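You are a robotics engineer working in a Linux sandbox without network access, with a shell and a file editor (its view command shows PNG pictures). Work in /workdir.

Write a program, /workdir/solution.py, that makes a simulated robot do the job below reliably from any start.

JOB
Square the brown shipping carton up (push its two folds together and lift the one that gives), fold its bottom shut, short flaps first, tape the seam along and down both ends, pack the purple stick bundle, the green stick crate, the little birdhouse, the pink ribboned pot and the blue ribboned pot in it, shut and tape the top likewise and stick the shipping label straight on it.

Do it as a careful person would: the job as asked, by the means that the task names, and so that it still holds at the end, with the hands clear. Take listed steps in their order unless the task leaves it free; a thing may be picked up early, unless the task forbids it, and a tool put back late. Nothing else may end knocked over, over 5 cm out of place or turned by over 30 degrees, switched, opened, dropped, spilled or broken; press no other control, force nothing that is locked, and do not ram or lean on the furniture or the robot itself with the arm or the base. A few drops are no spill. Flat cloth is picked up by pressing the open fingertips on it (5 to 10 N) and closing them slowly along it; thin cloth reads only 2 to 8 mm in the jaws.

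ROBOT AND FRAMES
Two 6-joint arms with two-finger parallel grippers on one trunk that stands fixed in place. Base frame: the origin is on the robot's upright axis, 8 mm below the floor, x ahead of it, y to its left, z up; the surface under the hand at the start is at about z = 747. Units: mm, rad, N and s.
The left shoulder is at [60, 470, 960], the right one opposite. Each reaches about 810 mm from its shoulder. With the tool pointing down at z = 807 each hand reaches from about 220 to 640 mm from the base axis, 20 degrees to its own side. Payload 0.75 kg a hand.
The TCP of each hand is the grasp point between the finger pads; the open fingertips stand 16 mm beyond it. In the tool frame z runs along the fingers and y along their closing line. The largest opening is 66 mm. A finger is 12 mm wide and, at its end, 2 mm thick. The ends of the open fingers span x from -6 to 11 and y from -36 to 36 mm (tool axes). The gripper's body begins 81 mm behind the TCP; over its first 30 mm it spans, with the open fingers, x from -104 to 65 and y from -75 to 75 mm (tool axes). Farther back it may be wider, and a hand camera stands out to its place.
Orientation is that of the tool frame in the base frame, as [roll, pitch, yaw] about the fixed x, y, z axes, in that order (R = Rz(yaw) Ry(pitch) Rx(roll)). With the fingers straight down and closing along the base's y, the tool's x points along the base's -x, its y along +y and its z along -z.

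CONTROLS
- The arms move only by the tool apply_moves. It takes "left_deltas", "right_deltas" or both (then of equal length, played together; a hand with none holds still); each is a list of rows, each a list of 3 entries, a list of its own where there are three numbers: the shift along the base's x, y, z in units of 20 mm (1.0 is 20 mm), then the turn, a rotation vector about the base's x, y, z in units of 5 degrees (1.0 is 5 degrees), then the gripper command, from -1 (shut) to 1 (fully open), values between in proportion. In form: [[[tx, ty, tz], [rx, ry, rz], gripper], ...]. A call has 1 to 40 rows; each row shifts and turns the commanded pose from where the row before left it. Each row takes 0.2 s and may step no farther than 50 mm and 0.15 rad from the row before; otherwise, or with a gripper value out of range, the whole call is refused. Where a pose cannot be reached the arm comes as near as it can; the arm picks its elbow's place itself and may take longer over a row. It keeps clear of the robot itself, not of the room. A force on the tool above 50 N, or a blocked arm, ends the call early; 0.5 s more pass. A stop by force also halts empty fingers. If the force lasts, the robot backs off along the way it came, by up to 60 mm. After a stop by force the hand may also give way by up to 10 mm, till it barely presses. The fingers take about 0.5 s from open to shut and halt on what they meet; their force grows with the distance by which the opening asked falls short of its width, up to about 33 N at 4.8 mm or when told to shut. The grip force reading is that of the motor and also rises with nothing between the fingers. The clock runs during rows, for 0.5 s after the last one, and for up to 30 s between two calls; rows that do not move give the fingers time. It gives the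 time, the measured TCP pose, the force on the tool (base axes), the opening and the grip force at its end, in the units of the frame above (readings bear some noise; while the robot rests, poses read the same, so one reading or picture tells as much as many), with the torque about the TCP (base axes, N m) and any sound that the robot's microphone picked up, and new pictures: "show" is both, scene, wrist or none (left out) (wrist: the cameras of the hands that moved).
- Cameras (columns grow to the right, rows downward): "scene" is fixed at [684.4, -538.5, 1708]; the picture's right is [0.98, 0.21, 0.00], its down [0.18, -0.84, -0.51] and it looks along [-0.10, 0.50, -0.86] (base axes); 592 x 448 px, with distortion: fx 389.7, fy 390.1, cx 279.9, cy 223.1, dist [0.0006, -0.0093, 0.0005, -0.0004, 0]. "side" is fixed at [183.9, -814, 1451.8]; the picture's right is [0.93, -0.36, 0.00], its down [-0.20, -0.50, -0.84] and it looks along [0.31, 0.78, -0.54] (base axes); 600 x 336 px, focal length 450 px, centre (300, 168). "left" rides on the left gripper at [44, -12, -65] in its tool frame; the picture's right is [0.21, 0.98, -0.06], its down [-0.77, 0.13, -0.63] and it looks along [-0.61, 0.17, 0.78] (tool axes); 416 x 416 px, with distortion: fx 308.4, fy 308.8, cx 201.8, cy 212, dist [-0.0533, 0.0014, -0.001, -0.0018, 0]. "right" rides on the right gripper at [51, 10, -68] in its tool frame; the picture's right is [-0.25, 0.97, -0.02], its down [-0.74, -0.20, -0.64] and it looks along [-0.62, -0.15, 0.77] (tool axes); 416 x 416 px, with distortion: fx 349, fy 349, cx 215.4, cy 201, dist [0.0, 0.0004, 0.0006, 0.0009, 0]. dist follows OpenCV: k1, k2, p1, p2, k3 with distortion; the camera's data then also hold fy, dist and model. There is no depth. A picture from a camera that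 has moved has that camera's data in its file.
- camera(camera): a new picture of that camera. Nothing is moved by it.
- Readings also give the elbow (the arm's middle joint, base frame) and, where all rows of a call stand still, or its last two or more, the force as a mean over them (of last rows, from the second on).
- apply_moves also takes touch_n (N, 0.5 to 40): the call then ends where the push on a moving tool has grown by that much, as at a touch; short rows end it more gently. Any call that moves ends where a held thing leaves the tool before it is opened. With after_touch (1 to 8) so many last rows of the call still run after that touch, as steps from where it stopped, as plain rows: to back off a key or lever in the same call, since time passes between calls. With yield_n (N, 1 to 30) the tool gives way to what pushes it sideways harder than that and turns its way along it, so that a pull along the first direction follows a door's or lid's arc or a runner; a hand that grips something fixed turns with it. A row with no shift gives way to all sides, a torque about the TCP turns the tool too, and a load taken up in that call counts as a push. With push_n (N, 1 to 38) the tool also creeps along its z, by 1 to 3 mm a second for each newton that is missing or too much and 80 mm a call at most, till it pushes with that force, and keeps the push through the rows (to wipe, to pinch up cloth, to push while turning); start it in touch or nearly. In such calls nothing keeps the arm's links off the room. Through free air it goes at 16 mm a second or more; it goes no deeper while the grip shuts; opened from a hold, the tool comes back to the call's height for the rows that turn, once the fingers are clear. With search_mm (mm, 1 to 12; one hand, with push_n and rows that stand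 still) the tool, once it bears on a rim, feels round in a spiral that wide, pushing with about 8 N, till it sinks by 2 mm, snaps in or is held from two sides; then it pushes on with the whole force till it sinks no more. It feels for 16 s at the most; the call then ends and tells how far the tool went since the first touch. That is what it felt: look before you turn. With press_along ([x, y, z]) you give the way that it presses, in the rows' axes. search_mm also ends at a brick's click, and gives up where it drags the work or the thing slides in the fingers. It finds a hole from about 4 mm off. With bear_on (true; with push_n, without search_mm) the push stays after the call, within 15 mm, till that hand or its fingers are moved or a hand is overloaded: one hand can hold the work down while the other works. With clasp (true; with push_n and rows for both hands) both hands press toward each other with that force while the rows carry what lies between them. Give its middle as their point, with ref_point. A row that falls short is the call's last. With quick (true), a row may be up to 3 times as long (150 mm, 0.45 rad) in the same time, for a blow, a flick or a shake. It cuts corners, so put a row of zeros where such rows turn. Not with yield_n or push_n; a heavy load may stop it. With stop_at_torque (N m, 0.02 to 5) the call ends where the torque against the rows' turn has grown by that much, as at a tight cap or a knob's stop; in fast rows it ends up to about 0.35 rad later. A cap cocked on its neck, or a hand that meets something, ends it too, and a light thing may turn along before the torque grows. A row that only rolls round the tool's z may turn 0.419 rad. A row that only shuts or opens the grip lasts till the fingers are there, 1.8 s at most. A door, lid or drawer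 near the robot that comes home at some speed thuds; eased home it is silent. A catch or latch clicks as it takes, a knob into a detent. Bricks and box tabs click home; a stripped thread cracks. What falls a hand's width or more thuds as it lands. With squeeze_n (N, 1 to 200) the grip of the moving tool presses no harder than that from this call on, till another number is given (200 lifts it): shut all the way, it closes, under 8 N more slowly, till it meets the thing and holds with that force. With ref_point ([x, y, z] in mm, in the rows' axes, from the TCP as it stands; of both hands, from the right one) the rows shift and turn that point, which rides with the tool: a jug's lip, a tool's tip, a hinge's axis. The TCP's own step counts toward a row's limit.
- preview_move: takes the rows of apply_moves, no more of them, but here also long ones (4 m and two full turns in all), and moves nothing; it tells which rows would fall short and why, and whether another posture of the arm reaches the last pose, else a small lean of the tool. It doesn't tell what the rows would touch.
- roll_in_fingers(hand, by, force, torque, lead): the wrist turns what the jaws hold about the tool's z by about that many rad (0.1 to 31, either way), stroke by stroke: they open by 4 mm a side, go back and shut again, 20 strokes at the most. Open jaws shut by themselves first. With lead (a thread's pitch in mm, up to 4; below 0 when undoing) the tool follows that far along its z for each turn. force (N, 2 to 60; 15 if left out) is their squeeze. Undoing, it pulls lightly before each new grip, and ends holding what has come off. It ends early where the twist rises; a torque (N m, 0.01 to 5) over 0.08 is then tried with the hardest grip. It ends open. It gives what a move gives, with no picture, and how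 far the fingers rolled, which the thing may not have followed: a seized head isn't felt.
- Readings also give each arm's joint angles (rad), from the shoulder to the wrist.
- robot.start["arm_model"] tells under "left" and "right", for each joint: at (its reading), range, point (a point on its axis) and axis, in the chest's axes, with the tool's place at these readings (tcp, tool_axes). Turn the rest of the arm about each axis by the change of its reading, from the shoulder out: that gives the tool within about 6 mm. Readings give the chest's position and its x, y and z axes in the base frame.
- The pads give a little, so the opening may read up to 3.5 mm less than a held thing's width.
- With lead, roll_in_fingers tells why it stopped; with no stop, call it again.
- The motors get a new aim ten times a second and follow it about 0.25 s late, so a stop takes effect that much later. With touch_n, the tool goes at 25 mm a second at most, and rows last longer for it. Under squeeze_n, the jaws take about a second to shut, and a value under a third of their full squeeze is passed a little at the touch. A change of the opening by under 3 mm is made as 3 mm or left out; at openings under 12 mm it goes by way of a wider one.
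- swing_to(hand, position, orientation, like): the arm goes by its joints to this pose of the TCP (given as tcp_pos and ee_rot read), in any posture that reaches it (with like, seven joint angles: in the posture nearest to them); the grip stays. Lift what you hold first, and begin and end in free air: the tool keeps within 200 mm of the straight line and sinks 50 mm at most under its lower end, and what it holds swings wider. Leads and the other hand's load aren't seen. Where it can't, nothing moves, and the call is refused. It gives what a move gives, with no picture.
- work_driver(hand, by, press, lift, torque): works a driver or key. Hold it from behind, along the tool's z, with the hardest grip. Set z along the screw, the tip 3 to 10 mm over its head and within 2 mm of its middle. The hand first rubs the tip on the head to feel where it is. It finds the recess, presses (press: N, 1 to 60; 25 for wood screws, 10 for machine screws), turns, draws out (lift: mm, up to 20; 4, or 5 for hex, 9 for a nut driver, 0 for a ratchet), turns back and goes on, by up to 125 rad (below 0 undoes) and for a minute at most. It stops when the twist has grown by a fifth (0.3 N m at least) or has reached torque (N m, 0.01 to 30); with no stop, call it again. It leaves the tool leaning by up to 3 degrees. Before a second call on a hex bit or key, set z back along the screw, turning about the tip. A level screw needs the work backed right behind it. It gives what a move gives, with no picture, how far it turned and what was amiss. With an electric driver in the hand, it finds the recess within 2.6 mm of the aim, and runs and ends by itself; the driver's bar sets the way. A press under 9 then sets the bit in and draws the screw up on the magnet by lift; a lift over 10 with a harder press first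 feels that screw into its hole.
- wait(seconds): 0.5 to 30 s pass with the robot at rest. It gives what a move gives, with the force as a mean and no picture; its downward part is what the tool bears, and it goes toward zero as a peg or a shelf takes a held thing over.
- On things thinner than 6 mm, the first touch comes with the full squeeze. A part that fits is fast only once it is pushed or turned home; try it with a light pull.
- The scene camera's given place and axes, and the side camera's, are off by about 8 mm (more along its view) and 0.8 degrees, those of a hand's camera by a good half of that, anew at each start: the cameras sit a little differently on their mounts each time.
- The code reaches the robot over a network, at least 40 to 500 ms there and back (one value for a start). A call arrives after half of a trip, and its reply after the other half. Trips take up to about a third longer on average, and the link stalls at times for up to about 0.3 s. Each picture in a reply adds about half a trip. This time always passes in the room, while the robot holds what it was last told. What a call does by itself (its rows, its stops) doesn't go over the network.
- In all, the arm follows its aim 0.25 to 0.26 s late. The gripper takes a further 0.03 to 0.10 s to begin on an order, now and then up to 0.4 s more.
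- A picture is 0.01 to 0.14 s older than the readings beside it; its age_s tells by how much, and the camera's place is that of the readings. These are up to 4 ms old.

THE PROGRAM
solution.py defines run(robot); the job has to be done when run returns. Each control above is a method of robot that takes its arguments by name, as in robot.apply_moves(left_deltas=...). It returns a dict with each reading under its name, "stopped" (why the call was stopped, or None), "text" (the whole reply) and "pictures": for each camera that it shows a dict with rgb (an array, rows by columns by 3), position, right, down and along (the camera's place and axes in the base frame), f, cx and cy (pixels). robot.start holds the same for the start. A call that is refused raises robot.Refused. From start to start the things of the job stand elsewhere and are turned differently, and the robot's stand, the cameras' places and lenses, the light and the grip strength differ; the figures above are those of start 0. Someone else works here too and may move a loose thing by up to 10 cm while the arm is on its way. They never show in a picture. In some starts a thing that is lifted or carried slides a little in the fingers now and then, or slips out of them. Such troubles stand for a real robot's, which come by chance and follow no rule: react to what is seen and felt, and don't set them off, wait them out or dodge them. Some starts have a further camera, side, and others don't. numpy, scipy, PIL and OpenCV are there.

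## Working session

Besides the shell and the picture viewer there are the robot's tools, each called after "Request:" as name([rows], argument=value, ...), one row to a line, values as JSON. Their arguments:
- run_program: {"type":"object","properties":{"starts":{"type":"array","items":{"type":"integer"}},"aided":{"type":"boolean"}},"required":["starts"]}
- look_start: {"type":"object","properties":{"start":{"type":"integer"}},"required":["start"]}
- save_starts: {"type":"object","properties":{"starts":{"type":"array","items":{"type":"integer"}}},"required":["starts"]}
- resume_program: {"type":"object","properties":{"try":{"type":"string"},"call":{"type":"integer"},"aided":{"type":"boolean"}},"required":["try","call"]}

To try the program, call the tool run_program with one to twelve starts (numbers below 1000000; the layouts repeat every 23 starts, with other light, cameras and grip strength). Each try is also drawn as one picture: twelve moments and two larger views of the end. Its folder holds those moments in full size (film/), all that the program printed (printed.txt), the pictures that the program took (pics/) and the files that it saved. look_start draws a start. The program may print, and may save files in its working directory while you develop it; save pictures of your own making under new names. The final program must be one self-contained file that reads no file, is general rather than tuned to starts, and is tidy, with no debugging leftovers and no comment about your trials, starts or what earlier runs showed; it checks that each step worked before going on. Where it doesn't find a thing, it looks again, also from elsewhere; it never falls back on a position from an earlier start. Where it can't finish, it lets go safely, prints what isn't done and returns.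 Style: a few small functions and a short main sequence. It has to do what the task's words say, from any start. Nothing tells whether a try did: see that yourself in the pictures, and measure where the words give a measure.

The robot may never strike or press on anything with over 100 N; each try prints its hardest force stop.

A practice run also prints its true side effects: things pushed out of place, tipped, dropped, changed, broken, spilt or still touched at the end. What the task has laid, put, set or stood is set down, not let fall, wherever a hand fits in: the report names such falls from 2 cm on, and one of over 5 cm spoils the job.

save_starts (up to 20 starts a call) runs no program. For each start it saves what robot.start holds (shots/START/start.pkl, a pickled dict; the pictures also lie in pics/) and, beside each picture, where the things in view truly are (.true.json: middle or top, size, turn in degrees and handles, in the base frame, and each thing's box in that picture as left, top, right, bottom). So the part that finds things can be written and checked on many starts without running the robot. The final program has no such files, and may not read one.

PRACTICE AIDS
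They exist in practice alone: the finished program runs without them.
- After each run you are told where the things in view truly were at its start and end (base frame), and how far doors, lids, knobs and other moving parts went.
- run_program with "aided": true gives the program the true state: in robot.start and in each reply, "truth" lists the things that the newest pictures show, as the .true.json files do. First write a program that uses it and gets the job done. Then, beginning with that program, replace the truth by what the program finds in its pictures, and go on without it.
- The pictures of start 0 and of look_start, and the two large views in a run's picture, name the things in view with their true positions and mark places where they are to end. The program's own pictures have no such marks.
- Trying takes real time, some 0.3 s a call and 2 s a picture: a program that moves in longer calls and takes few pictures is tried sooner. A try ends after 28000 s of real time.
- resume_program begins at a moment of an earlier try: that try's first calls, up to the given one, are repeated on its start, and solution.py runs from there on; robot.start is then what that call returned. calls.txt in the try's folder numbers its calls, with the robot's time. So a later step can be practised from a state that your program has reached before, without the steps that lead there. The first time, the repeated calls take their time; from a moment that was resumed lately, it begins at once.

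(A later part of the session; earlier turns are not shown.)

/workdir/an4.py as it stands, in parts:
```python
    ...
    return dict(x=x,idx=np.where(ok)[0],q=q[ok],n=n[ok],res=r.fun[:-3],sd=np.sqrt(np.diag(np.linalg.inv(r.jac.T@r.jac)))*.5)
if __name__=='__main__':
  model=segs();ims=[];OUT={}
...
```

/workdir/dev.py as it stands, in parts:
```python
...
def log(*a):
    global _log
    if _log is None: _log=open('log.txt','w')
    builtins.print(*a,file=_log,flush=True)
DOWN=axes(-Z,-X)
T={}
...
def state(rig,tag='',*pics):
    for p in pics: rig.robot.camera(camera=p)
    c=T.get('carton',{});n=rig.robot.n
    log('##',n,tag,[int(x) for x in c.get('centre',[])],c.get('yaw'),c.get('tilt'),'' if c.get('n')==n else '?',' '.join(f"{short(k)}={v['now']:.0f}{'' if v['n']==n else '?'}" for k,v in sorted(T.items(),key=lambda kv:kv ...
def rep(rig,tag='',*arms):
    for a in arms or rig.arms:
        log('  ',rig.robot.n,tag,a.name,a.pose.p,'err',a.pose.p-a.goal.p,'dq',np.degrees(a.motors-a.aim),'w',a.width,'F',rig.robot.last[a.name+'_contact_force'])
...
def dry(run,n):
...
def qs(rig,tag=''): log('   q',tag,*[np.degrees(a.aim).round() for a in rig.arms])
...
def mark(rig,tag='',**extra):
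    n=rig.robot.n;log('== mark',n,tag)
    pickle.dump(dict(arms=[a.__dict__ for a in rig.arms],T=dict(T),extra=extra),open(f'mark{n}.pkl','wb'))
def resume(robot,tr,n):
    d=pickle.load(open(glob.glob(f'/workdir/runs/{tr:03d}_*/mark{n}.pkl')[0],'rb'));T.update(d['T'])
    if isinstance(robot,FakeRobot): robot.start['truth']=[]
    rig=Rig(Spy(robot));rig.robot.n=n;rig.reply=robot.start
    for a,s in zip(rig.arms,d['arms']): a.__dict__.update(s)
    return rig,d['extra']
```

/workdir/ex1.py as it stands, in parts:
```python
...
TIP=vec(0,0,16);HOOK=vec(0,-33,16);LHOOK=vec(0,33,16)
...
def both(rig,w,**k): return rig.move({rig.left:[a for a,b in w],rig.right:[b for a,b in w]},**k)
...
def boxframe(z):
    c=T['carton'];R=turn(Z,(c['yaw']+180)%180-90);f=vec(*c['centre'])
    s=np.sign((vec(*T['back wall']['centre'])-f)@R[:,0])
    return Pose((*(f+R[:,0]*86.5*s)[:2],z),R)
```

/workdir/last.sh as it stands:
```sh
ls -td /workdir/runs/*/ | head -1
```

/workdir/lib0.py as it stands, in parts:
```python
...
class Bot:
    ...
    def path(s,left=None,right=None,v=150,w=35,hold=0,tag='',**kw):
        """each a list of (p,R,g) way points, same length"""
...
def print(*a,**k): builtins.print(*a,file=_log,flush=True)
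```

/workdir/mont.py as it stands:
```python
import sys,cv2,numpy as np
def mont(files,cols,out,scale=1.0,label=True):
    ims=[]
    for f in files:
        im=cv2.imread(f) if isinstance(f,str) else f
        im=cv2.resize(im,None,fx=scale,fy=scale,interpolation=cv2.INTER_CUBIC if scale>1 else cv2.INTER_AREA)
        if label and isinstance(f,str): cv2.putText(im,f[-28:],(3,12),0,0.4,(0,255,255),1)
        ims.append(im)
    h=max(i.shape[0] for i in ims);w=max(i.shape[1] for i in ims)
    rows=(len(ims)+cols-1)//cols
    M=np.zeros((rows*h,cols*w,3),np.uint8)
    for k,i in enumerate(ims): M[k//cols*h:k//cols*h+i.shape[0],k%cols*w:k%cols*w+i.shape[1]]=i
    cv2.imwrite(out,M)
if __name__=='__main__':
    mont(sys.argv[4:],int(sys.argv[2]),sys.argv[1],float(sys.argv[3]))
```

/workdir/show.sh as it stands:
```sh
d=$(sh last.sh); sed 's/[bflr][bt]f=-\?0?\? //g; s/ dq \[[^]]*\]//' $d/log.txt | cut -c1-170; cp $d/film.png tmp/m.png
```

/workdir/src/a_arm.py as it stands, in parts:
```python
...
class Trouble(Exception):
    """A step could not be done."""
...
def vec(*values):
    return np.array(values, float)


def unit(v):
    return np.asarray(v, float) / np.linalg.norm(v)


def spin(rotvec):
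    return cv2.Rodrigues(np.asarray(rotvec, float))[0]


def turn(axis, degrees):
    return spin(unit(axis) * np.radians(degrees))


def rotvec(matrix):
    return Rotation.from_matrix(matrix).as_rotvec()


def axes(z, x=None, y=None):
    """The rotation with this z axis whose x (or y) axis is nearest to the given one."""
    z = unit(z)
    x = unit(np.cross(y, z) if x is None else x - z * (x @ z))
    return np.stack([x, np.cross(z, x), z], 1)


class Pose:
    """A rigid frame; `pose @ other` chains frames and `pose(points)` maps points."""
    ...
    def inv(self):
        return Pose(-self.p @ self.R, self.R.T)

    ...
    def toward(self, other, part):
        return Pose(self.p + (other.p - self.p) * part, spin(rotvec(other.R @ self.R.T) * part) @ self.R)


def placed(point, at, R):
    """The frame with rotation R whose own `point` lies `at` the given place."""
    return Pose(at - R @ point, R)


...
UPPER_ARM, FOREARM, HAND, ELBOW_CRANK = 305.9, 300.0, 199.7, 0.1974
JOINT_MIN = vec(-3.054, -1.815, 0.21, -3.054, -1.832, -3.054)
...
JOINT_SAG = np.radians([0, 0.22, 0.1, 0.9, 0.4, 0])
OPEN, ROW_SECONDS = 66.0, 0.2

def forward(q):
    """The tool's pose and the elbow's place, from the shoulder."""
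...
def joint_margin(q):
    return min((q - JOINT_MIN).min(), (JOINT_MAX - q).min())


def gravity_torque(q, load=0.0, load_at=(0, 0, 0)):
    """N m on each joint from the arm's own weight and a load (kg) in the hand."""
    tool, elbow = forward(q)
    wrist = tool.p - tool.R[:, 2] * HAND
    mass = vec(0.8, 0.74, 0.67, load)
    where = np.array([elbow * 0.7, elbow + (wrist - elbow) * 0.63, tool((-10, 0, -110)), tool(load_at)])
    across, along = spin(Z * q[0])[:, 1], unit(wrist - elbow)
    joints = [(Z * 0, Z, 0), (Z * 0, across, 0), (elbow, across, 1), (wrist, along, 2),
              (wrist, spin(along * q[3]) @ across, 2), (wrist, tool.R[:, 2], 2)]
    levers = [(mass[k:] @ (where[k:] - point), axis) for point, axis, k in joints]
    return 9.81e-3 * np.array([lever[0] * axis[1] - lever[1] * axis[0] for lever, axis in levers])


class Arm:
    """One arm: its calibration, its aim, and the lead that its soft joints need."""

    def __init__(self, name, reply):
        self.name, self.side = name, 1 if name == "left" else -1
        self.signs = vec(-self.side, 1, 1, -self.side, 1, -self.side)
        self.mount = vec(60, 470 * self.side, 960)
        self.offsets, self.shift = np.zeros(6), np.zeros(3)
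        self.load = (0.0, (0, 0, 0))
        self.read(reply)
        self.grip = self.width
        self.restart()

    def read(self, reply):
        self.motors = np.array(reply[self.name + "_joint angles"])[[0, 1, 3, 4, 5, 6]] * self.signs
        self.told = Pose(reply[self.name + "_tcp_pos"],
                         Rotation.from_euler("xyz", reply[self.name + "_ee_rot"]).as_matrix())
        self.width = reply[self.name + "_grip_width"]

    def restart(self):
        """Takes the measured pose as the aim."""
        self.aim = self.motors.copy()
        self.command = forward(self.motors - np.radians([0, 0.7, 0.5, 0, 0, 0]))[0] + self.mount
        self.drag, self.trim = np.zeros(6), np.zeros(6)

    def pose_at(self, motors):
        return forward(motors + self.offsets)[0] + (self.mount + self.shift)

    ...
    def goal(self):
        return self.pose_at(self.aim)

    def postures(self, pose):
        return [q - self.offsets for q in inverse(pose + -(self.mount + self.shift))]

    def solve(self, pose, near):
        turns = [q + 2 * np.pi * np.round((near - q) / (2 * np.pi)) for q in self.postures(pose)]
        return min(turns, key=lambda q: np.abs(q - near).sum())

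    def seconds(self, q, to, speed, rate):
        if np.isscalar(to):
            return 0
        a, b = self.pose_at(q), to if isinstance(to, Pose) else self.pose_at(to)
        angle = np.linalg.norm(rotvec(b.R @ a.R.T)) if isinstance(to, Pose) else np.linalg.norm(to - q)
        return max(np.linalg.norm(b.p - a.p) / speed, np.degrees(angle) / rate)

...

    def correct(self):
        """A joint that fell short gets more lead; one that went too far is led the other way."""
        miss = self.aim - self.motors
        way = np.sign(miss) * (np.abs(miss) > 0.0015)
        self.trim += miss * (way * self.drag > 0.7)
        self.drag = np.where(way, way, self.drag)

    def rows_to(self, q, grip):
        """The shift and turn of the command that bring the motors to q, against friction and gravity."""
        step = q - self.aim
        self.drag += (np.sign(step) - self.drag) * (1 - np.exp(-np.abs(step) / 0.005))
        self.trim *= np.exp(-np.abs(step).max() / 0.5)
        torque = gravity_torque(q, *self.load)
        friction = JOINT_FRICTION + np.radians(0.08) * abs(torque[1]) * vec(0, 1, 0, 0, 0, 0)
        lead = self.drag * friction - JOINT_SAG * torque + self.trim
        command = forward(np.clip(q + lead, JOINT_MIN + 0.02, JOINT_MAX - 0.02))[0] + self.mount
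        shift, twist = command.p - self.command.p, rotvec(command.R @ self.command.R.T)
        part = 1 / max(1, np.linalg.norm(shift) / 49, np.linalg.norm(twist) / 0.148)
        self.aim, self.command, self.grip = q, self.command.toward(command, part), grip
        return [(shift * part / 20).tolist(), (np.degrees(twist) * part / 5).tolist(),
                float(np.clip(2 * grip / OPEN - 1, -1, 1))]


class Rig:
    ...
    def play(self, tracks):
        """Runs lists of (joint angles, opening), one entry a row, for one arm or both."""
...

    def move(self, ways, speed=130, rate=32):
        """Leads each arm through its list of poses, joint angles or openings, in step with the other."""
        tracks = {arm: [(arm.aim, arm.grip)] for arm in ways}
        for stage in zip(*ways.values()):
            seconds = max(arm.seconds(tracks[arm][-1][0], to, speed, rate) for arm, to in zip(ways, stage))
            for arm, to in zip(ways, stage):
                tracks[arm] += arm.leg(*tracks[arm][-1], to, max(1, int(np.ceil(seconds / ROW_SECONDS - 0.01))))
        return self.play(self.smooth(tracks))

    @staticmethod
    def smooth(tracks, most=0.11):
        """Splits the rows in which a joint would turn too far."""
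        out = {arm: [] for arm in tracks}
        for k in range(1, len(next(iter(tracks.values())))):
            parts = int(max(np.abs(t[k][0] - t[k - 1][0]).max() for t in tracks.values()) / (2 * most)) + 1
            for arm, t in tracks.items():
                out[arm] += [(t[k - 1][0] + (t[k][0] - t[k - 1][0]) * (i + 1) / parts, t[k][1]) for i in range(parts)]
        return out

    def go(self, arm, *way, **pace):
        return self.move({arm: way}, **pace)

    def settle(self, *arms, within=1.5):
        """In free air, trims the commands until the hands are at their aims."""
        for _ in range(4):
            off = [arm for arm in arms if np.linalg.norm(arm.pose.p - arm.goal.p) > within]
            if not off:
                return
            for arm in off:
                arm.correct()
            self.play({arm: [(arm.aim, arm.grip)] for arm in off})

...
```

```bash
cd /workdir && cat > an10.py <<'E'
from dev import *
import re
def jac(q):
    J=np.zeros((6,6));a=forward(q)[0]
    for k in range(6):
        b=forward(q+1e-5*np.eye(6)[k])[0];J[:3,k]=(b.p-a.p)/1e-2;J[3:,k]=rotvec(b.R@a.R.T)/1e-5
    return J
D=[]
for d in glob.glob('runs/0[123]*/'):
    try: txt=open(d+'log.txt').read()
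    except: continue
    for m in re.finditer(r'^\s+(\d+) .*?(left|right) \[.*?dq \[(.*?)\]',txt,re.M):
        f=glob.glob(d+f'c{int(m[1]):03d}_*.pkl')
        if not f: continue
        r=pickle.load(open(f[0],'rb'))['read'];a=Arm(m[2],r);dq=np.array(m[3].split(),float)
        if not dq.any(): continue
        D.append((jac(a.motors).T@np.r_[r[m[2]+'_contact_force'],r[m[2]+'_wrist_torque']],dq))
        if '031' in d: print(m[1],m[2],*D[-1])
D=np.array(D);print(len(D))
for k in range(6):
    p=np.polyfit(np.radians(D[:,1,k]),D[:,0,k],1);print(k,p,np.corrcoef(D[:,1,k],D[:,0,k])[0,1].round(2))
E
python3 an10.py
```

```text
108 left [-2.1  1.3  5.1  0.5  2.8  0.1] [ 0.1 -0.   0.4 -0.2 -0.2  0.2]
108 right [-3.9 -0.6 -5.4  0.1 -5.8 -0. ] [ 0.   0.   0.2  0.1 -0.1 -0.4]
111 left [-4.2  1.3  5.6  0.1  3.5  0.1] [-0.7 -0.2  0.5 -0.5  0.1  0.3]
111 right [-5.   0.3 -5.1 -0.2 -5.6 -0. ] [-0.5 -0.3  0.7  0.1 -0.7 -0.9]
114 left [-7.7  0.6  6.  -0.6  4.6  0.1] [-1.9 -0.4  0.5 -1.   0.6  0.2]
114 right [-7.  -0.5 -6.8 -0.4 -6.7 -0. ] [-1.3 -0.4  0.4 -0.4 -1.3 -0.5]
117 left [-10.8  -2.    5.5  -1.4   5.7   0.1] [-3.  -0.6  0.2 -1.6  1.1  0. ]
117 right [-9.9 -0.9 -8.1 -0.7 -7.7  0. ] [-2.2 -0.5 -0.1 -0.8 -1.7 -0.4]
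120 left [-13.6  -3.8   4.9  -2.1   6.5   0.1] [-4.1 -1.3  0.2 -2.2  1.4 -0.1]
120 right [-11.9  -1.8 -10.   -0.7  -8.8  -0.1] [-3.  -0.8 -0.4 -0.8 -2.3 -0.6]
123 left [-17.2  -6.5   3.8  -3.2   7.3  -0. ] [-5.4 -1.7 -0.2 -2.4  1.8 -0.8]
123 right [-13.4  -3.6 -11.5  -0.7  -9.1  -0.1] [-3.6 -1.4 -0.5 -0.7 -2.4 -0.7]
126 left [-18.7  -9.6   2.2  -4.    8.3  -0.2] [-6.3 -2.4 -0.5 -2.9  2.2 -1.3]
126 right [-13.8  -5.4 -13.   -0.4  -9.3  -0.2] [-4.2 -2.  -0.8 -0.3 -2.4 -1.1]
129 left [-19.9 -12.8  -0.8  -4.8   8.   -0.2] [-6.9 -3.3 -0.5 -3.1  2.3 -1.5]
129 right [-15.5  -8.  -14.7  -0.1  -9.6  -0.3] [-4.8 -2.8 -1.1  0.3 -2.6 -1.6]
208
0 [162.3  -0.1] 0.96
1 [129.2   0.2] 0.5
2 [153.9   0.8] 0.39
3 [43.2 -0. ] 0.67
4 [111.1   0.2] 0.48
5 [5.4 0. ] 0.63
```

```bash
cd /workdir && sed -i "s/r\[m\[2\]+'_wrist_torque'\]\]/-np.array(r[m[2]+'_wrist_torque'])*S]/; s/^D=\[\]/D=[];S=float(sys.argv[1])/; s/print(m\[1\],m\[2\],\*D\[-1\])/m[2]=='left' and print(m[1],*D[-1],r[m[2]+'_wrist_torque'])/" an10.py; python3 an10.py 0; python3 an10.py 1
```

```text
108 [-2.3  1.6  5.4  0.4  3.2  0. ] [ 0.1 -0.   0.4 -0.2 -0.2  0.2] [-0.14, -0.34, 0.2]
111 [-4.3  1.6  5.9  0.   3.8 -0. ] [-0.7 -0.2  0.5 -0.5  0.1  0.3] [-0.13, -0.27, 0.11]
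114 [-7.7  0.8  6.2 -0.6  4.8  0. ] [-1.9 -0.4  0.5 -1.   0.6  0.2] [-0.09, -0.16, 0.0]
117 [-10.7  -1.9   5.7  -1.4   5.8   0. ] [-3.  -0.6  0.2 -1.6  1.1  0. ] [-0.07, -0.1, -0.04]
120 [-13.4  -3.7   5.   -2.1   6.5  -0. ] [-4.1 -1.3  0.2 -2.2  1.4 -0.1] [-0.13, 0.0, -0.15]
123 [-17.1  -6.6   3.7  -3.1   7.2   0. ] [-5.4 -1.7 -0.2 -2.4  1.8 -0.8] [-0.02, 0.17, -0.14]
126 [-18.1 -10.6   1.3  -3.8   7.2   0. ] [-6.3 -2.4 -0.5 -2.9  2.2 -1.3] [0.5, 0.85, -0.57]
129 [-19.1 -14.1  -2.   -4.6   6.4   0. ] [-6.9 -3.3 -0.5 -3.1  2.3 -1.5] [0.67, 1.13, -0.79]
208
0 [162.3  -0.1] 0.96
1 [130.8   0.1] 0.5
2 [154.9   0.8] 0.39
3 [39.9 -0. ] 0.64
4 [112.8   0.2] 0.48
5 [ 0. -0.] 0.05
108 [-2.5  1.9  5.8  0.3  3.6 -0.1] [ 0.1 -0.   0.4 -0.2 -0.2  0.2] [-0.14, -0.34, 0.2]
111 [-4.4  1.9  6.1 -0.1  4.1 -0.1] [-0.7 -0.2  0.5 -0.5  0.1  0.3] [-0.13, -0.27, 0.11]
114 [-7.7  0.9  6.4 -0.7  4.9 -0.1] [-1.9 -0.4  0.5 -1.   0.6  0.2] [-0.09, -0.16, 0.0]
117 [-10.7  -1.8   5.8  -1.5   5.9  -0.1] [-3.  -0.6  0.2 -1.6  1.1  0. ] [-0.07, -0.1, -0.04]
120 [-13.3  -3.6   5.1  -2.    6.5  -0.1] [-4.1 -1.3  0.2 -2.2  1.4 -0.1] [-0.13, 0.0, -0.15]
123 [-16.9  -6.7   3.6  -3.    7.    0. ] [-5.4 -1.7 -0.2 -2.4  1.8 -0.8] [-0.02, 0.17, -0.14]
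126 [-17.6 -11.5   0.4  -3.7   6.1   0.2] [-6.3 -2.4 -0.5 -2.9  2.2 -1.3] [0.5, 0.85, -0.57]
129 [-18.3 -15.3  -3.3  -4.4   4.9   0.2] [-6.9 -3.3 -0.5 -3.1  2.3 -1.5] [0.67, 1.13, -0.79]
208
0 [162.4  -0.1] 0.96
1 [132.4   0.1] 0.5
2 [155.9   0.8] 0.38
3 [36.6  0. ] 0.59
4 [114.5   0.2] 0.47
5 [-5.4 -0. ] -0.63
```

```bash
cd /workdir && python3 - <<'E'
s=open('src/a_arm.py').read()
a=s.index("def gravity_torque");b=s.index("class Arm:")
s=s[:a]+'''def joint_torque(q, load, force, at):
    """N m on each joint from the arm's weight with a load (kg, place), and from a force at a point of the tool."""
    tool, elbow = forward(q)
    wrist = tool.p - tool.R[:, 2] * HAND
    across, along = spin(Z * q[0])[:, 1], unit(wrist - elbow)
    points = np.array([Z * 0, Z * 0, elbow, wrist, wrist, wrist])
    hinges = np.array([Z, across, across, along, spin(along * q[3]) @ across, tool.R[:, 2]])
    masses = [(0.8, elbow * 0.7, 2), (0.74, elbow + (wrist - elbow) * 0.63, 3), (0.67, tool((-10, 0, -110)), 6),
              (load[0], tool(load[1]), 6)]
    levers = sum(kg * (place - points) * (np.arange(6) < carriers)[:, None] for kg, place, carriers in masses)
    weight = 9.81e-3 * (levers[:, 0] * hinges[:, 1] - levers[:, 1] * hinges[:, 0])
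    return weight, 1e-3 * (np.cross(hinges, tool(at) - points) @ force)


class Step:
    """A goal for a hand: a pose or joint angles, an opening, and the force it is to press with there."""

    def __init__(self, to=None, grip=None, force=(0, 0, 0)):
        self.to, self.grip, self.force = to, grip, np.array(force, float)

    @classmethod
    def of(cls, goal):
        return goal if isinstance(goal, cls) else cls(grip=goal) if goal is None or np.isscalar(goal) else cls(goal)


'''+s[b:]
s=s.replace("self.load = (0.0, (0, 0, 0))","self.load, self.contact = NO_LOAD, TIP")
s=s.replace("OPEN, ROW_SECONDS = 66.0, 0.2","JOINT_STIFFNESS = vec(150, 270, 270, 95, 95, 20)\nOPEN, ROW_SECONDS = 66.0, 0.2\nTIP, NO_LOAD = vec(0, 0, 16), (0.0, (0, 0, 0))")
s=s.replace("self.drag, self.trim = np.zeros(6), np.zeros(6)","self.drag, self.trim, self.force = np.zeros(6), np.zeros(6), np.zeros(3)")
a=s.index("    def seconds(self");b=s.index("    def correct(self)")
s=s[:a]+'''    def seconds(self, row, step, speed, rate):
        q, grip, force = row
        if step.to is None:
            return 0
        a, b = self.pose_at(q), step.to if isinstance(step.to, Pose) else self.pose_at(step.to)
        angle = np.linalg.norm(rotvec(b.R @ a.R.T) if isinstance(step.to, Pose) else step.to - q)
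        return max(np.linalg.norm(b.p - a.p) / speed, np.degrees(angle) / rate, np.linalg.norm(step.force - force) / 20)

    def leg(self, row, step, count):
        """So many rows of (joint angles, opening, force) from this row to the step; poses in a straight line."""
        q, grip, force = row
        if step.to is None:
            return [(q, grip if step.grip is None else step.grip, force)] * count
        start, rows = self.pose_at(q), []
        for part in np.arange(1, count + 1) / count:
            if isinstance(step.to, Pose):
                q = self.solve(start.toward(step.to, part), q)
                if joint_margin(q) < -0.03 or q[2] < JOINT_MIN[2] + 0.02:
                    raise Trouble(f"the {self.name} arm cannot reach {np.round(step.to.p)} {np.degrees(q)}")
            else:
                q = row[0] + (step.to - row[0]) * part
            opening = grip if step.grip is None else grip + (step.grip - grip) * part
            rows.append((q, opening, force + (step.force - force) * part))
        return rows

'''+s[b:]
s=s.replace("def rows_to(self, q, grip):","def rows_to(self, q, grip, force):")
s=s.replace("torque = gravity_torque(q, *self.load)","torque, push = joint_torque(q, self.load, force, self.contact)")
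s=s.replace("- JOINT_SAG * torque + self.trim","- JOINT_SAG * torque + push / JOINT_STIFFNESS + self.trim")
s=s.replace("self.aim, self.command, self.grip = q, self.command.toward(command, part), grip","self.aim, self.command, self.grip, self.force = q, self.command.toward(command, part), grip, force")
a=s.index("    def move(self, ways");b=s.index("    def go(self")
s=s[:a]+'''    def move(self, ways, speed=130, rate=32):
        """Leads each arm through its list of steps, poses, joint angles or openings, in time with the other."""
        tracks = {arm: [(arm.aim, arm.grip, arm.force)] for arm in ways}
        for stage in zip(*ways.values()):
            stage = dict(zip(ways, map(Step.of, stage)))
            seconds = max(arm.seconds(tracks[arm][-1], step, speed, rate) for arm, step in stage.items())
            for arm, step in stage.items():
                tracks[arm] += arm.leg(tracks[arm][-1], step, max(1, int(np.ceil(seconds / ROW_SECONDS - 0.01))))
        return self.play(self.smooth(tracks))

    @staticmethod
    def smooth(tracks, most=0.22):
        """Splits the rows in which a joint would turn too far."""
        out = {arm: [] for arm in tracks}
        for k in range(1, len(next(iter(tracks.values())))):
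            parts = int(max(np.abs(t[k][0] - t[k - 1][0]).max() for t in tracks.values()) / most) + 1
            for arm, t in tracks.items():
                out[arm] += [(q, *t[k][1:]) for q in np.linspace(t[k - 1][0], t[k][0], parts + 1)[1:]]
        return out

'''+s[b:]
s=s.replace("[(arm.aim, arm.grip)] for arm in off","[(arm.aim, arm.grip, arm.force)] for arm in off")
open('src/a_arm.py','w').write(s)
E
cat > solution.py <<'E'
import sys; sys.path.insert(0,'/workdir')
from ex1 import *
def run(robot):
    rig,e=resume(robot,30,142);L,R=rig.arms
    rig.go(L,L.goal+vec(30,20,70),L.goal+vec(0,60,130));state(rig,'free','side','scene');B=boxframe(735+187.5)
    def long(side,ang,f=0,r=62,d=2):
        sgn=-side;a=np.radians(ang)
        return Step(B@placed(TIP,vec(sgn*(87-r*np.sin(a)+d*np.cos(a)),side*10,r*np.cos(a)+d*np.sin(a)),turn(X,-side*38)@turn(Z,side*90)@DOWN),0,B.R@vec(-sgn*np.cos(a),0,-np.sin(a))*f)
    both(rig,[(0,0),(long(1,-20).to+vec(0,50,50),long(-1,25).to+vec(0,-50,50)),(long(1,-20),long(-1,25))]);qs(rig)
    for a in(45,60,75,90):
        rig.go(R,long(-1,a,(a-45)/4),speed=50);state(rig,a,'side','scene');rep(rig,'',R)
    for a in(0,20,40,60,75,90):
        rig.go(L,long(1,a,min(a/3,5+a/15)),speed=50);state(rig,a,'side','scene');rep(rig,'',L)
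    rep(rig);mark(rig,'both down')
    B=boxframe(B.p[2]);tip=B.inv(L.goal(TIP));log(tip)
    def span(w,tilt,f): return Step(B@placed(vec(0,w/2,16),tip,turn(Y,-tilt)@turn(X,-38)@turn(Z,90)@DOWN),w,-Z*f)
    rig.go(L,span(0,15,11),span(20,15.1,11),span(40,15,11),span(66,15,11));state(rig,'open','side','scene')
    rig.go(R,Step(R.goal+vec(0,-30,0),force=-Z*8))
    rig.go(L,span(66,0,26));state(rig,'span','side','scene');rep(rig)
    rig.go(R,R.goal+vec(0,-60,80));state(rig,'held','side','scene');rep(rig);mark(rig,'held')
if __name__=='__main__': dry(run,19)
E
python3 solution.py | grep ' q '
```

```text
   q  [ -52.   12.   96.  -31.   48. -125.] [ 39.  36.  57.  32.  63. 122.]
```

Request:
resume_program(try="030_start19", call=142, aided=true)

```text
start 19: the program ran to its end; ended at 199 s after 44 calls; force stops 0; side effects: pc carton front bottom is still touched; pc carton back bottom is still touched; picture: runs/032_start19/film.png
truly, at the start (base frame, mm): brown shipping carton middle [426.0, 81.0, 737.0], turned -95.0 degrees; purple stick bundle middle [285.0, 307.0, 747.0], turned -72.0 degrees; brown shipping carton inside top [381.0, 85.0, 824.0], turned -95.0 degrees; green stick crate middle [371.0, 316.0, 751.0], turned -141.0 degrees; little birdhouse middle [620.0, -34.0, 766.0], turned -118.0 degrees; pink ribboned pot middle [599.0, 199.0, 766.0], turned 133.0 degrees; blue ribboned pot middle [535.0, 296.0, 766.0], turned -168.0 degrees; shipping label middle [673.0, -326.0, 811.0], turned -99.0 degrees; brown shipping carton back wall middle [411.0, -88.0, 747.0], turned to 178.0 degrees (shut 90.0, open 0.0); brown shipping carton back bottom flap middle [318.0, -80.0, 747.0], turned to 0.0 degrees (shut 90.0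, open 0.0); brown shipping carton back top flap middle [505.0, -96.0, 747.0], turned to 0.0 degrees (shut 90.0, open 0.0); red tape gun middle [426.0, -342.0, 764.0], turned 0.0 degrees; brown shipping carton front bottom flap middle [332.0, 89.0, 737.0], turned to 0.0 degrees (shut 90.0, open 0.0); brown shipping carton front top flap middle [519.0, 74.0, 737.0], turned to 0.0 degrees (shut 90.0, open 0.0); brown shipping carton left wall middle [428.0, 116.0, 744.0], turned to 2.0 degrees (shut 90.0, open 0.0); brown shipping carton left bottom flap middle [339.0, 124.0, 744.0], turned to 0.0 degrees (shut 90.0, open 0.0)
truly, at the end (base frame, mm): brown shipping carton middle [359.0, 43.0, 872.0], turned -113.0 degrees; purple stick bundle middle [285.0, 307.0, 747.0], turned -72.0 degrees; brown shipping carton inside top [439.0, 10.0, 916.0], turned -113.0 degrees; green stick crate middle [371.0, 316.0, 751.0], turned -141.0 degrees; little birdhouse middle [620.0, -34.0, 766.0], turned -118.0 degrees; pink ribboned pot middle [599.0, 199.0, 766.0], turned 133.0 degrees; blue ribboned pot middle [543.0, 313.0, 766.0], turned -175.0 degrees; shipping label middle [673.0, -326.0, 811.0], turned -99.0 degrees; brown shipping carton front bottom flap middle [399.0, 27.0, 922.0], turned to 90.3 degrees (shut 90.0, open 0.0); brown shipping carton left bottom flap middle [466.0, 80.0, 919.0], turned to 90.0 degrees (shut 90.0, open 0.0); brown shipping carton back bottom flap middle [477.0, -13.0, 924.0], turned to 87.6 degrees (shut 90.0, open 0.0); brown shipping carton right bottom flap middle [409.0, -66.0, 919.0], turned to 90.0 degrees (shut 90.0, open 0.0); brown shipping carton left wall middle [484.0, 119.0, 872.0], turned to 87.7 degrees (shut 90.0, open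 0.0); brown shipping carton back wall middle [516.0, -29.0, 872.0], turned to 92.3 degrees (shut 90.0, open 0.0); brown shipping carton right wall middle [391.0, -106.0, 872.0], turned to 87.7 degrees (shut 90.0, open 0.0); brown shipping carton front top flap middle [358.0, 44.0, 778.0], turned to -1.4 degrees (shut 90.0, open 0.0)
truly, parts that move: brown shipping carton back wall turns from 90 (shut) to 0 (open) degrees: 178 at the start, 87.8 to 178 on the way, 92.3 at the end; brown shipping carton back bottom flap turns from 90 (shut) to 0 (open) degrees: 0 at the start, -0.7 to 90.3 on the way, 87.6 at the end; brown shipping carton back top flap turns from 90 (shut) to 0 (open) degrees: 0 at the start, -0.3 to 4.2 on the way, 1.2 at the end; brown shipping carton front bottom flap turns from 90 (shut) to 0 (open) degrees: 0 at the start, -1.5 to 90.3 on the way, 90.3 at the end; brown shipping carton front top flap turns from 90 (shut) to 0 (open) degrees: 0 at the start, -3.6 to 0.2 on the way, -1.4 at the end; brown shipping carton left wall turns from 90 (shut) to 0 (open) degrees: 2 at the start, 2 to 92.2 on the way, 87.7 at the end; brown shipping carton left bottom flap turns from 90 (shut) to 0 (open) degrees: 0 at the start, 0 to 94.5 on the way, 90 at the end; brown shipping carton right bottom flap turns from 90 (shut) to 0 (open) degrees: 55.3 at the start, 55.3 to 93.1 on the way, 90 at the end
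```

```bash
cd /workdir && sh show.sh
```

```text
## 145 free [327, 28, 872] -91.0 90  bbf=38 fbf=-1 lbf=88 rbf=84 bw=89 lw=91 rw=91
   q  [ -51.    9.  100.  -32.   47. -124.] [ 40.  41.  49.  31.  65. 124.]
## 149 45 [319, 30, 872] -92.0 90  bbf=38 fbf=-1 lbf=88 rbf=84 btf=1 bw=89 lw=91 rw=91
   149  right [456.7   5.5 985.9] err [-1.  -0.4  5.6] w 0.0 F [19.9, 15.9, 3.0]
## 152 60 [318, 30, 872] -92.0 90  bbf=57 fbf=-1 lbf=89 rbf=87 btf=1 bw=89 lw=91 rw=91
   152  right [443.8   5.9 971. ] err [-3.7 -0.2  3.2] w 0.0 F [18.2, 14.7, 4.4]
## 155 75 [317, 30, 872] -92.0 90  bbf=75 lbf=89 rbf=88 bw=89 lw=91 rw=91
   155  right [434.6   6.  952.4] err [-6.2 -0.2 -0.7] w 0.0 F [16.8, 13.2, 3.4]
## 158 90 [317, 30, 872] -92.0 90  bbf=90 lbf=90 rbf=90 bw=89 lw=91 rw=91
   158  right [432.1   5.3 937.1] err [-6.  -0.9 -0. ] w 0.0 F [3.3, 2.8, 12.0]
## 161 0 [318, 30, 872] -92.0 90  bbf=90 fbf=8 lbf=90 rbf=90 btf=1 bw=89 lw=91 rw=91
   161  left [ 320.8   43.5 1007.6] err [-4.1 -4.4 10.5] w 0.0 F [-12.5, 11.1, -3.8]
## 164 20 [324, 35, 872] -95.0 90  bbf=90 fbf=22 lbf=90 rbf=90 btf=1 bw=90 lw=90 rw=90
   164  left [ 348.4   46.1 1002.2] err [ 2.3 -1.4  8.1] w 0.0 F [-16.1, 9.6, -3.9]
## 167 40 [328, 34, 872] -97.0 90  bbf=90 fbf=30 lbf=90 rbf=90 btf=1 bw=89 lw=91 rw=91
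   167  left [364.1  43.5 997.8] err [-1.  -3.7 13.9] w 0.0 F [-17.8, 10.5, 3.2]
## 170 60 [335, 35, 872] -101.0 90  bbf=90 fbf=34 lbf=90 rbf=90 btf=2 bw=88 lw=92 rw=92
   170  left [375.6  41.  994.9] err [-3.9 -5.9 27.1] w 0.0 F [-22.3, 14.2, 15.4]
## 173 75 [339, 34, 872] -102.0 90  bbf=90 fbf=34 lbf=90 rbf=90 btf=3 bw=88 lw=92 rw=92
   173  left [379.9  39.5 995. ] err [-6.3 -7.4 41.9] w 0.0 F [-15.2, 9.5, 30.1]
## 176 90 [343, 32, 872] -103.0 90  bbf=90 fbf=34 lbf=90 rbf=90 btf=4 bw=88 lw=92 rw=92
   176  left [384.1  38.  994.1] err [-4.8 -8.8 57. ] w 0.0 F [-8.0, 7.1, 44.9]
   176  left [384.1  38.  994.1] err [-4.8 -8.8 57. ] w 0.0 F [-8.0, 7.1, 44.9]
   176  right [453.4 -10.1 935.8] err [ 15.3 -16.4  -1.3] w 0.0 F [14.5, -3.9, 12.4]
== mark 176 both down
[-43.1  15.1   2. ]
## 179 open [352, 41, 872] -109.0 90  bbf=90 fbf=82 lbf=90 rbf=90 btf=4 ftf=-4 bw=88 lw=92 rw=92
## 183 span [355, 42, 872] -112.0 90  bbf=90 fbf=90 lbf=90 rbf=90 btf=1 ftf=-1 bw=92 lw=88 rw=88
   183  left [411.7  33.8 937. ] err [-11.3  -5.3  -0.1] w 65.3 F [-16.7, 7.1, 15.7]
   183  right [442.9 -30.6 937.1] err [ 4.8 -6.8  0. ] w 0.0 F [14.5, 10.4, 2.2]
## 186 held [359, 43, 872] -113.0 90  bbf=88 fbf=90 lbf=90 rbf=90 btf=1? ftf=-1 bw=92 lw=88 rw=88
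   186  left [414.8  36.1 937.4] err [-8.3 -3.   0.3] w 64.4 F [-14.3, 7.1, 16.4]
   186  right [ 437.3  -85.1 1017.1] err [-0.9 -1.3  0. ] w 0.0 F [9.8, 7.6, -3.0]
== mark 186 held
```

View /workdir/tmp/m.png

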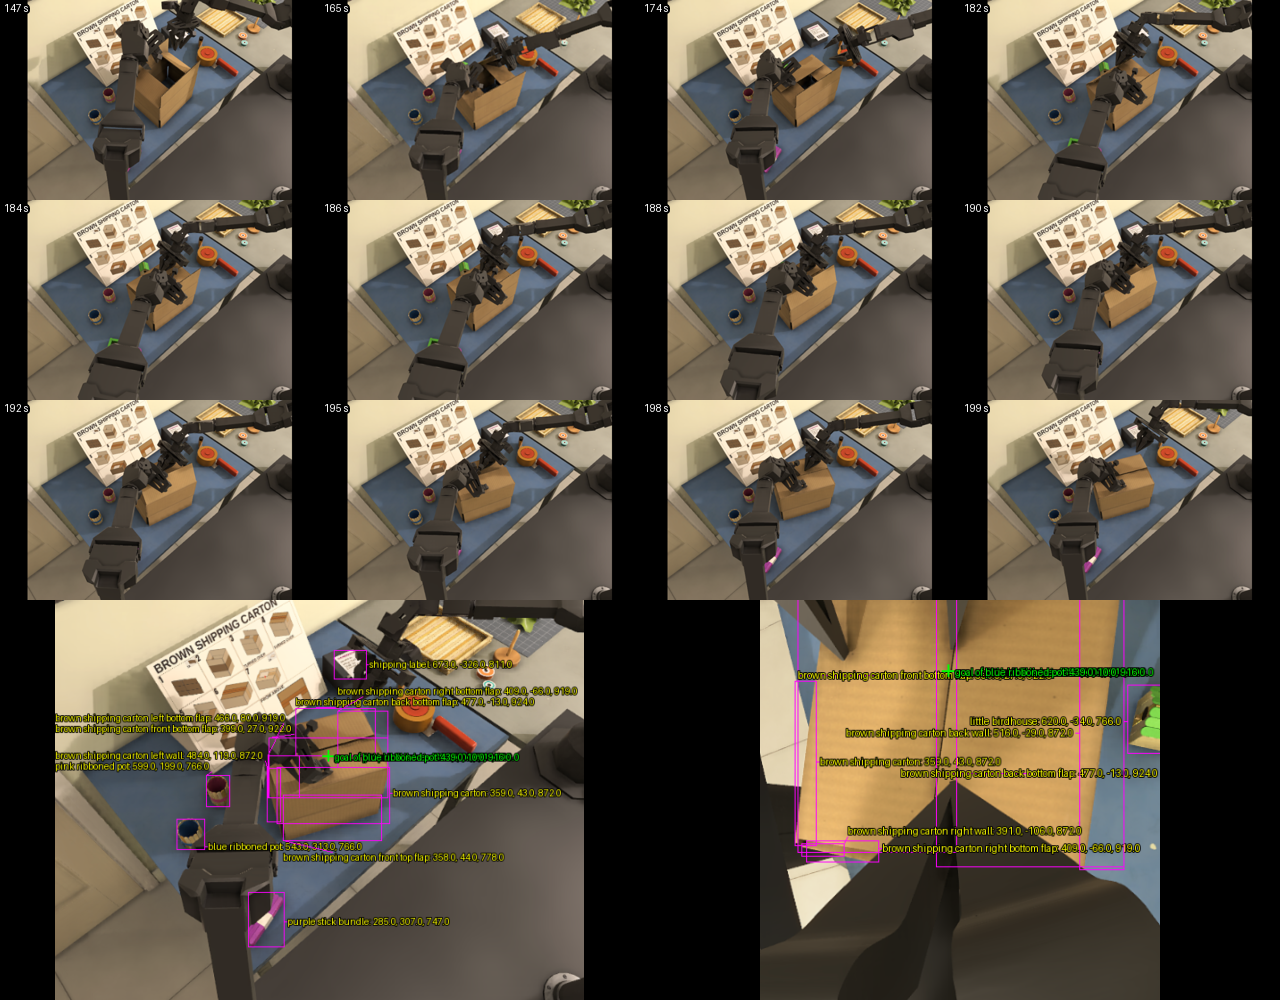

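```bash
cd /workdir && grep -l "tape gun" runs/*/solution.py; cat $(grep -l "tape gun" runs/*/solution.py | tail -1); python3 mont.py tmp/m.png 3 1.1 runs/003_start19/pics/0{11,13,15,18,20,24}_right.png
```

```text
runs/014_start19/solution.py
runs/015_start19/solution.py
runs/016_start19/solution.py
import sys; sys.path.insert(0,'/workdir')
from dev import *
def run(robot):
    rig=setup(robot,19);L,R=rig.arms;c=T['carton'];zt=c['foot_top_z'][0]
    g=T['red tape gun'];G=Pose(g['centre'],turn(Z,g['yaw']))
    H=Pose((-48,-17,-6),DOWN)
    rig.swing(R,R.solve(G@H+Z*150,R.aim));rig.swing(L,L.solve(Pose((430,300,zt+150),turn(X,-10)@turn(Z,-90)@DOWN),L.aim))
    rig.go(R,G@H+Z*50);rig.settle(R);rig.go(R,G@H,speed=50);rig.settle(R);rig.go(R,0,0,0);rep(rig,'grasp',R)
    R.load=(.3,(-60,15,0))
    nose=vec(140,-50,0)
    C=Pose((*c['centre'][:2],zt),turn(Z,c['yaw']+90))
    def work(p,tilt=0): return C@placed(nose,p,turn(Y,-tilt)@axes(-Y,x=-Z))@H
    rig.go(R,G@H+Z*300);qs(rig)
    w=work(vec(30,35,110));log(np.degrees(R.postures(w)))
    rig.go(R,R.solve(w,R.aim));qs(rig)
    RL=turn(X,15)@turn(Z,-90)@DOWN
    RL=turn(X,-10)@turn(Z,-90)@DOWN
    for x,z,t in((30,40,0),(30,5,0),(0,5,0),(-40,5,0),(-100,-10,0),(-100,60,0),(-100,0,20),(-30,0,20),(-30,60,20)):
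        rig.go(R,work(vec(x,35,z),t),speed=30);rep(rig,f'{x} {z}',R);state(rig,'','left');thing('red tape gun')
    state(rig,'','side','scene','right');qs(rig);log(list(T));log(rig.reply['text'])
if __name__=='__main__': dry(run,19)
```

View /workdir/tmp/m.png

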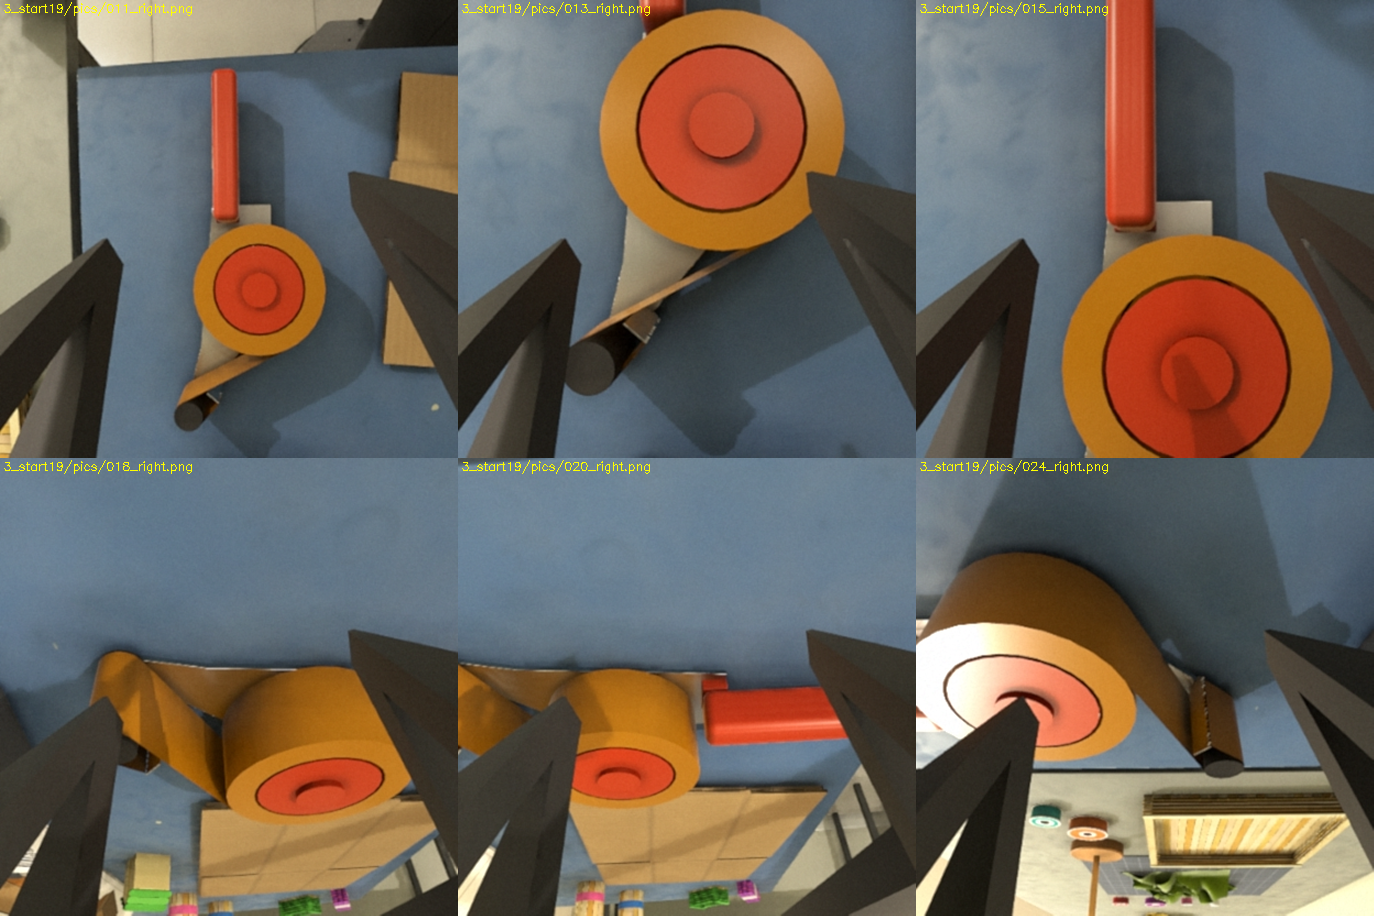

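```bash
cd /workdir && cat >> ex1.py <<'E'
H=Pose((-48,-17,-6),DOWN);NOSE=vec(140,-50,0)
def work(B,v,h,tilt=0,f=(0,0),u=0): return Step(B@placed(NOSE,vec(u,v,h),turn(X,-tilt)@axes(-X,x=-Z))@H,None,B.R@vec(0,*f))
def getgun(rig):
    R=rig.right;g=T['red tape gun'];G=Pose(g['centre'],turn(Z,g['yaw']))
    rig.go(R,Step(max(R.postures(G@H+Z*200),key=joint_margin),66))
    rig.go(R,G@H+Z*50);rig.settle(R);rig.go(R,G@H,speed=50);rig.settle(R);rig.go(R,0,0,0);rep(rig,'grasp',R)
    R.load=(.3,(-60,15,0));R.contact=H.inv(NOSE);rig.go(R,G@H+Z*300)
    return G
E
cat > solution.py <<'E'
import sys; sys.path.insert(0,'/workdir')
from ex1 import *
def run(robot):
    rig,e=resume(robot,32,186);L,R=rig.arms
    G=getgun(rig);state(rig,'gun','side','scene');B=boxframe(735+189)
    w=work(B,-175,-45);log(np.degrees(R.postures(w.to)))
    rig.go(R,max(R.postures(w.to+Z*60),key=joint_margin));qs(rig)
    rig.go(R,w,work(B,-145,-45));rig.settle(R);mark(rig,'ready',G=G)
    for v,h,t,f in((-135,-45,0,(5,0)),(-135,-25,0,(5,0)),(-135,0,0,(5,0)),(-131,9,0,(4,-4)),(-122,13,0,(0,-8)),(-80,13,10,(0,-10)),(-30,13,20,(0,-10))):
        rig.go(R,work(B,v,h,t,f),speed=30);rep(rig,f'{v} {h}',R);state(rig,'','side','scene')
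    state(rig,'','left');qs(rig);log(list(T));log(rig.reply['text']);mark(rig,G=G)
if __name__=='__main__': dry(run,19)
E
python3 solution.py | grep ' q \|^.\[' 
```

```text
[[ 71.9  14.1 110.2 -86.3  93.2 -56.9]
 [ 71.9  14.1 110.2  93.7 -95.4 123.1]]
   q  [ -39.   33.   73.  -37.   63. -103.] [ 72.   9. 105. -87.  94. -68.]Traceback (most recent call last):
  File "/workdir/solution.py", line 12, in <module>
    if __name__=='__main__': dry(run,19)
                             ~~~^^^^^^^^
  File "/workdir/dev.py", line 60, in dry
    try: run(FakeRobot(n))
         ~~~^^^^^^^^^^^^^^
  File "/workdir/solution.py", line 10, in run
    rig.go(R,work(B,v,h,t,f),speed=30);rep(rig,f'{v} {h}',R);state(rig,'','side','scene')
    ~~~~~~^^^^^^^^^^^^^^^^^^^^^^^^^^^^
  File "/workdir/src/a_arm.py", line 275, in go
    return self.move({arm: way}, **pace)
           ~~~~~~~~~^^^^^^^^^^^^^^^^^^^^
  File "/workdir/src/a_arm.py", line 261, in move
    tracks[arm] += arm.leg(tracks[arm][-1], step, max(1, int(np.ceil(seconds / ROW_SECONDS - 0.01))))
                   ~~~~~~~^^^^^^^^^^^^^^^^^^^^^^^^^^^^^^^^^^^^^^^^^^^^^^^^^^^^^^^^^^^^^^^^^^^^^^^^^^^
  File "/workdir/src/a_arm.py", line 198, in leg
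    raise Trouble(f"the {self.name} arm cannot reach {np.round(step.to.p)} {np.degrees(q)}")
dev.Trouble: the right arm cannot reach [ 445.   10. 1125.] [  70.1   62.5   12.   -90.1   92.1 -126.1]
```

```bash
cd /workdir && sed -i 's/(-80,13,10,(0,-10)),(-30,13,20,(0,-10))/(-80,13,0,(0,-10)),(-30,13,0,(0,-10))/' solution.py; python3 solution.py | grep ' q '
```

```text
   q  [ -39.   33.   73.  -37.   63. -103.] [ 72.   9. 105. -87.  94. -68.]
   q  [ -39.   33.   73.  -37.   63. -103.] [ 71.  37.  61. -89.  93. -84.]
```

Request:
resume_program(try="032_start19", call=186, aided=true)

```text
start 19: the program ran to its end; ended at 238 s after 42 calls; force stops 0; side effects: pc carton front bottom is still touched; pc gun is still touched; pc carton back bottom is still touched; picture: runs/033_start19/film.png
truly, at the start (base frame, mm): brown shipping carton middle [426.0, 81.0, 737.0], turned -95.0 degrees; purple stick bundle middle [285.0, 307.0, 747.0], turned -72.0 degrees; brown shipping carton inside top [381.0, 85.0, 824.0], turned -95.0 degrees; green stick crate middle [371.0, 316.0, 751.0], turned -141.0 degrees; little birdhouse middle [620.0, -34.0, 766.0], turned -118.0 degrees; pink ribboned pot middle [599.0, 199.0, 766.0], turned 133.0 degrees; blue ribboned pot middle [535.0, 296.0, 766.0], turned -168.0 degrees; shipping label middle [673.0, -326.0, 811.0], turned -99.0 degrees; brown shipping carton back wall middle [411.0, -88.0, 747.0], turned to 178.0 degrees (shut 90.0, open 0.0); brown shipping carton back bottom flap middle [318.0, -80.0, 747.0], turned to 0.0 degrees (shut 90.0, open 0.0); brown shipping carton back top flap middle [505.0, -96.0, 747.0], turned to 0.0 degrees (shut 90.0, open 0.0); red tape gun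 middle [426.0, -342.0, 764.0], turned 0.0 degrees; brown shipping carton front bottom flap middle [332.0, 89.0, 737.0], turned to 0.0 degrees (shut 90.0, open 0.0); brown shipping carton front top flap middle [519.0, 74.0, 737.0], turned to 0.0 degrees (shut 90.0, open 0.0); brown shipping carton left wall middle [428.0, 116.0, 744.0], turned to 2.0 degrees (shut 90.0, open 0.0); brown shipping carton left bottom flap middle [339.0, 124.0, 744.0], turned to 0.0 degrees (shut 90.0, open 0.0)
truly, at the end (base frame, mm): brown shipping carton middle [370.0, 50.0, 872.0], turned -110.0 degrees; purple stick bundle middle [285.0, 307.0, 747.0], turned -72.0 degrees; brown shipping carton inside top [451.0, 20.0, 916.0], turned -110.0 degrees; green stick crate middle [371.0, 316.0, 751.0], turned -141.0 degrees; little birdhouse middle [620.0, -34.0, 766.0], turned -118.0 degrees; pink ribboned pot middle [599.0, 199.0, 766.0], turned 133.0 degrees; blue ribboned pot middle [543.0, 313.0, 766.0], turned -175.0 degrees; shipping label middle [673.0, -326.0, 811.0], turned -99.0 degrees; brown shipping carton front bottom flap middle [411.0, 35.0, 922.0], turned to 90.3 degrees (shut 90.0, open 0.0); brown shipping carton left bottom flap middle [476.0, 91.0, 919.0], turned to 90.0 degrees (shut 90.0, open 0.0); brown shipping carton back bottom flap middle [490.0, -2.0, 924.0], turned to 87.6 degrees (shut 90.0, open 0.0); red tape gun middle [418.0, -99.0, 1068.0], turned -75.0 degrees; brown shipping carton right bottom flap middle [424.0, -58.0, 919.0], turned to 90.0 degrees (shut 90.0, open 0.0); brown shipping carton left wall middle [493.0, 131.0, 872.0], turned to 87.7 degrees (shut 90.0, open 0.0); brown shipping carton front top flap middle [369.0, 51.0, 778.0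], turned to -1.6 degrees (shut 90.0, open 0.0); brown shipping carton left top flap middle [493.0, 131.0, 782.0], turned to 0.0 degrees (shut 90.0, open 0.0)
truly, parts that move: brown shipping carton back wall turns from 90 (shut) to 0 (open) degrees: 178 at the start, 87.8 to 178 on the way, 92.3 at the end; brown shipping carton back bottom flap turns from 90 (shut) to 0 (open) degrees: 0 at the start, 0 to 90.3 on the way, 87.6 at the end; brown shipping carton back top flap turns from 90 (shut) to 0 (open) degrees: 0 at the start, 0 to 4.2 on the way, 2.1 at the end; brown shipping carton front bottom flap turns from 90 (shut) to 0 (open) degrees: 0 at the start, -1.4 to 90.3 on the way, 90.3 at the end; brown shipping carton front top flap turns from 90 (shut) to 0 (open) degrees: 0 at the start, -1.6 to 0 on the way, -1.6 at the end; brown shipping carton left wall turns from 90 (shut) to 0 (open) degrees: 2 at the start, 2 to 92.2 on the way, 87.7 at the end; brown shipping carton left bottom flap turns from 90 (shut) to 0 (open) degrees: 0 at the start, 0 to 90 on the way, 90 at the end; brown shipping carton right bottom flap turns from 90 (shut) to 0 (open) degrees: 89.2 at the start, 84.5 to 90 on the way, 90 at the end
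```

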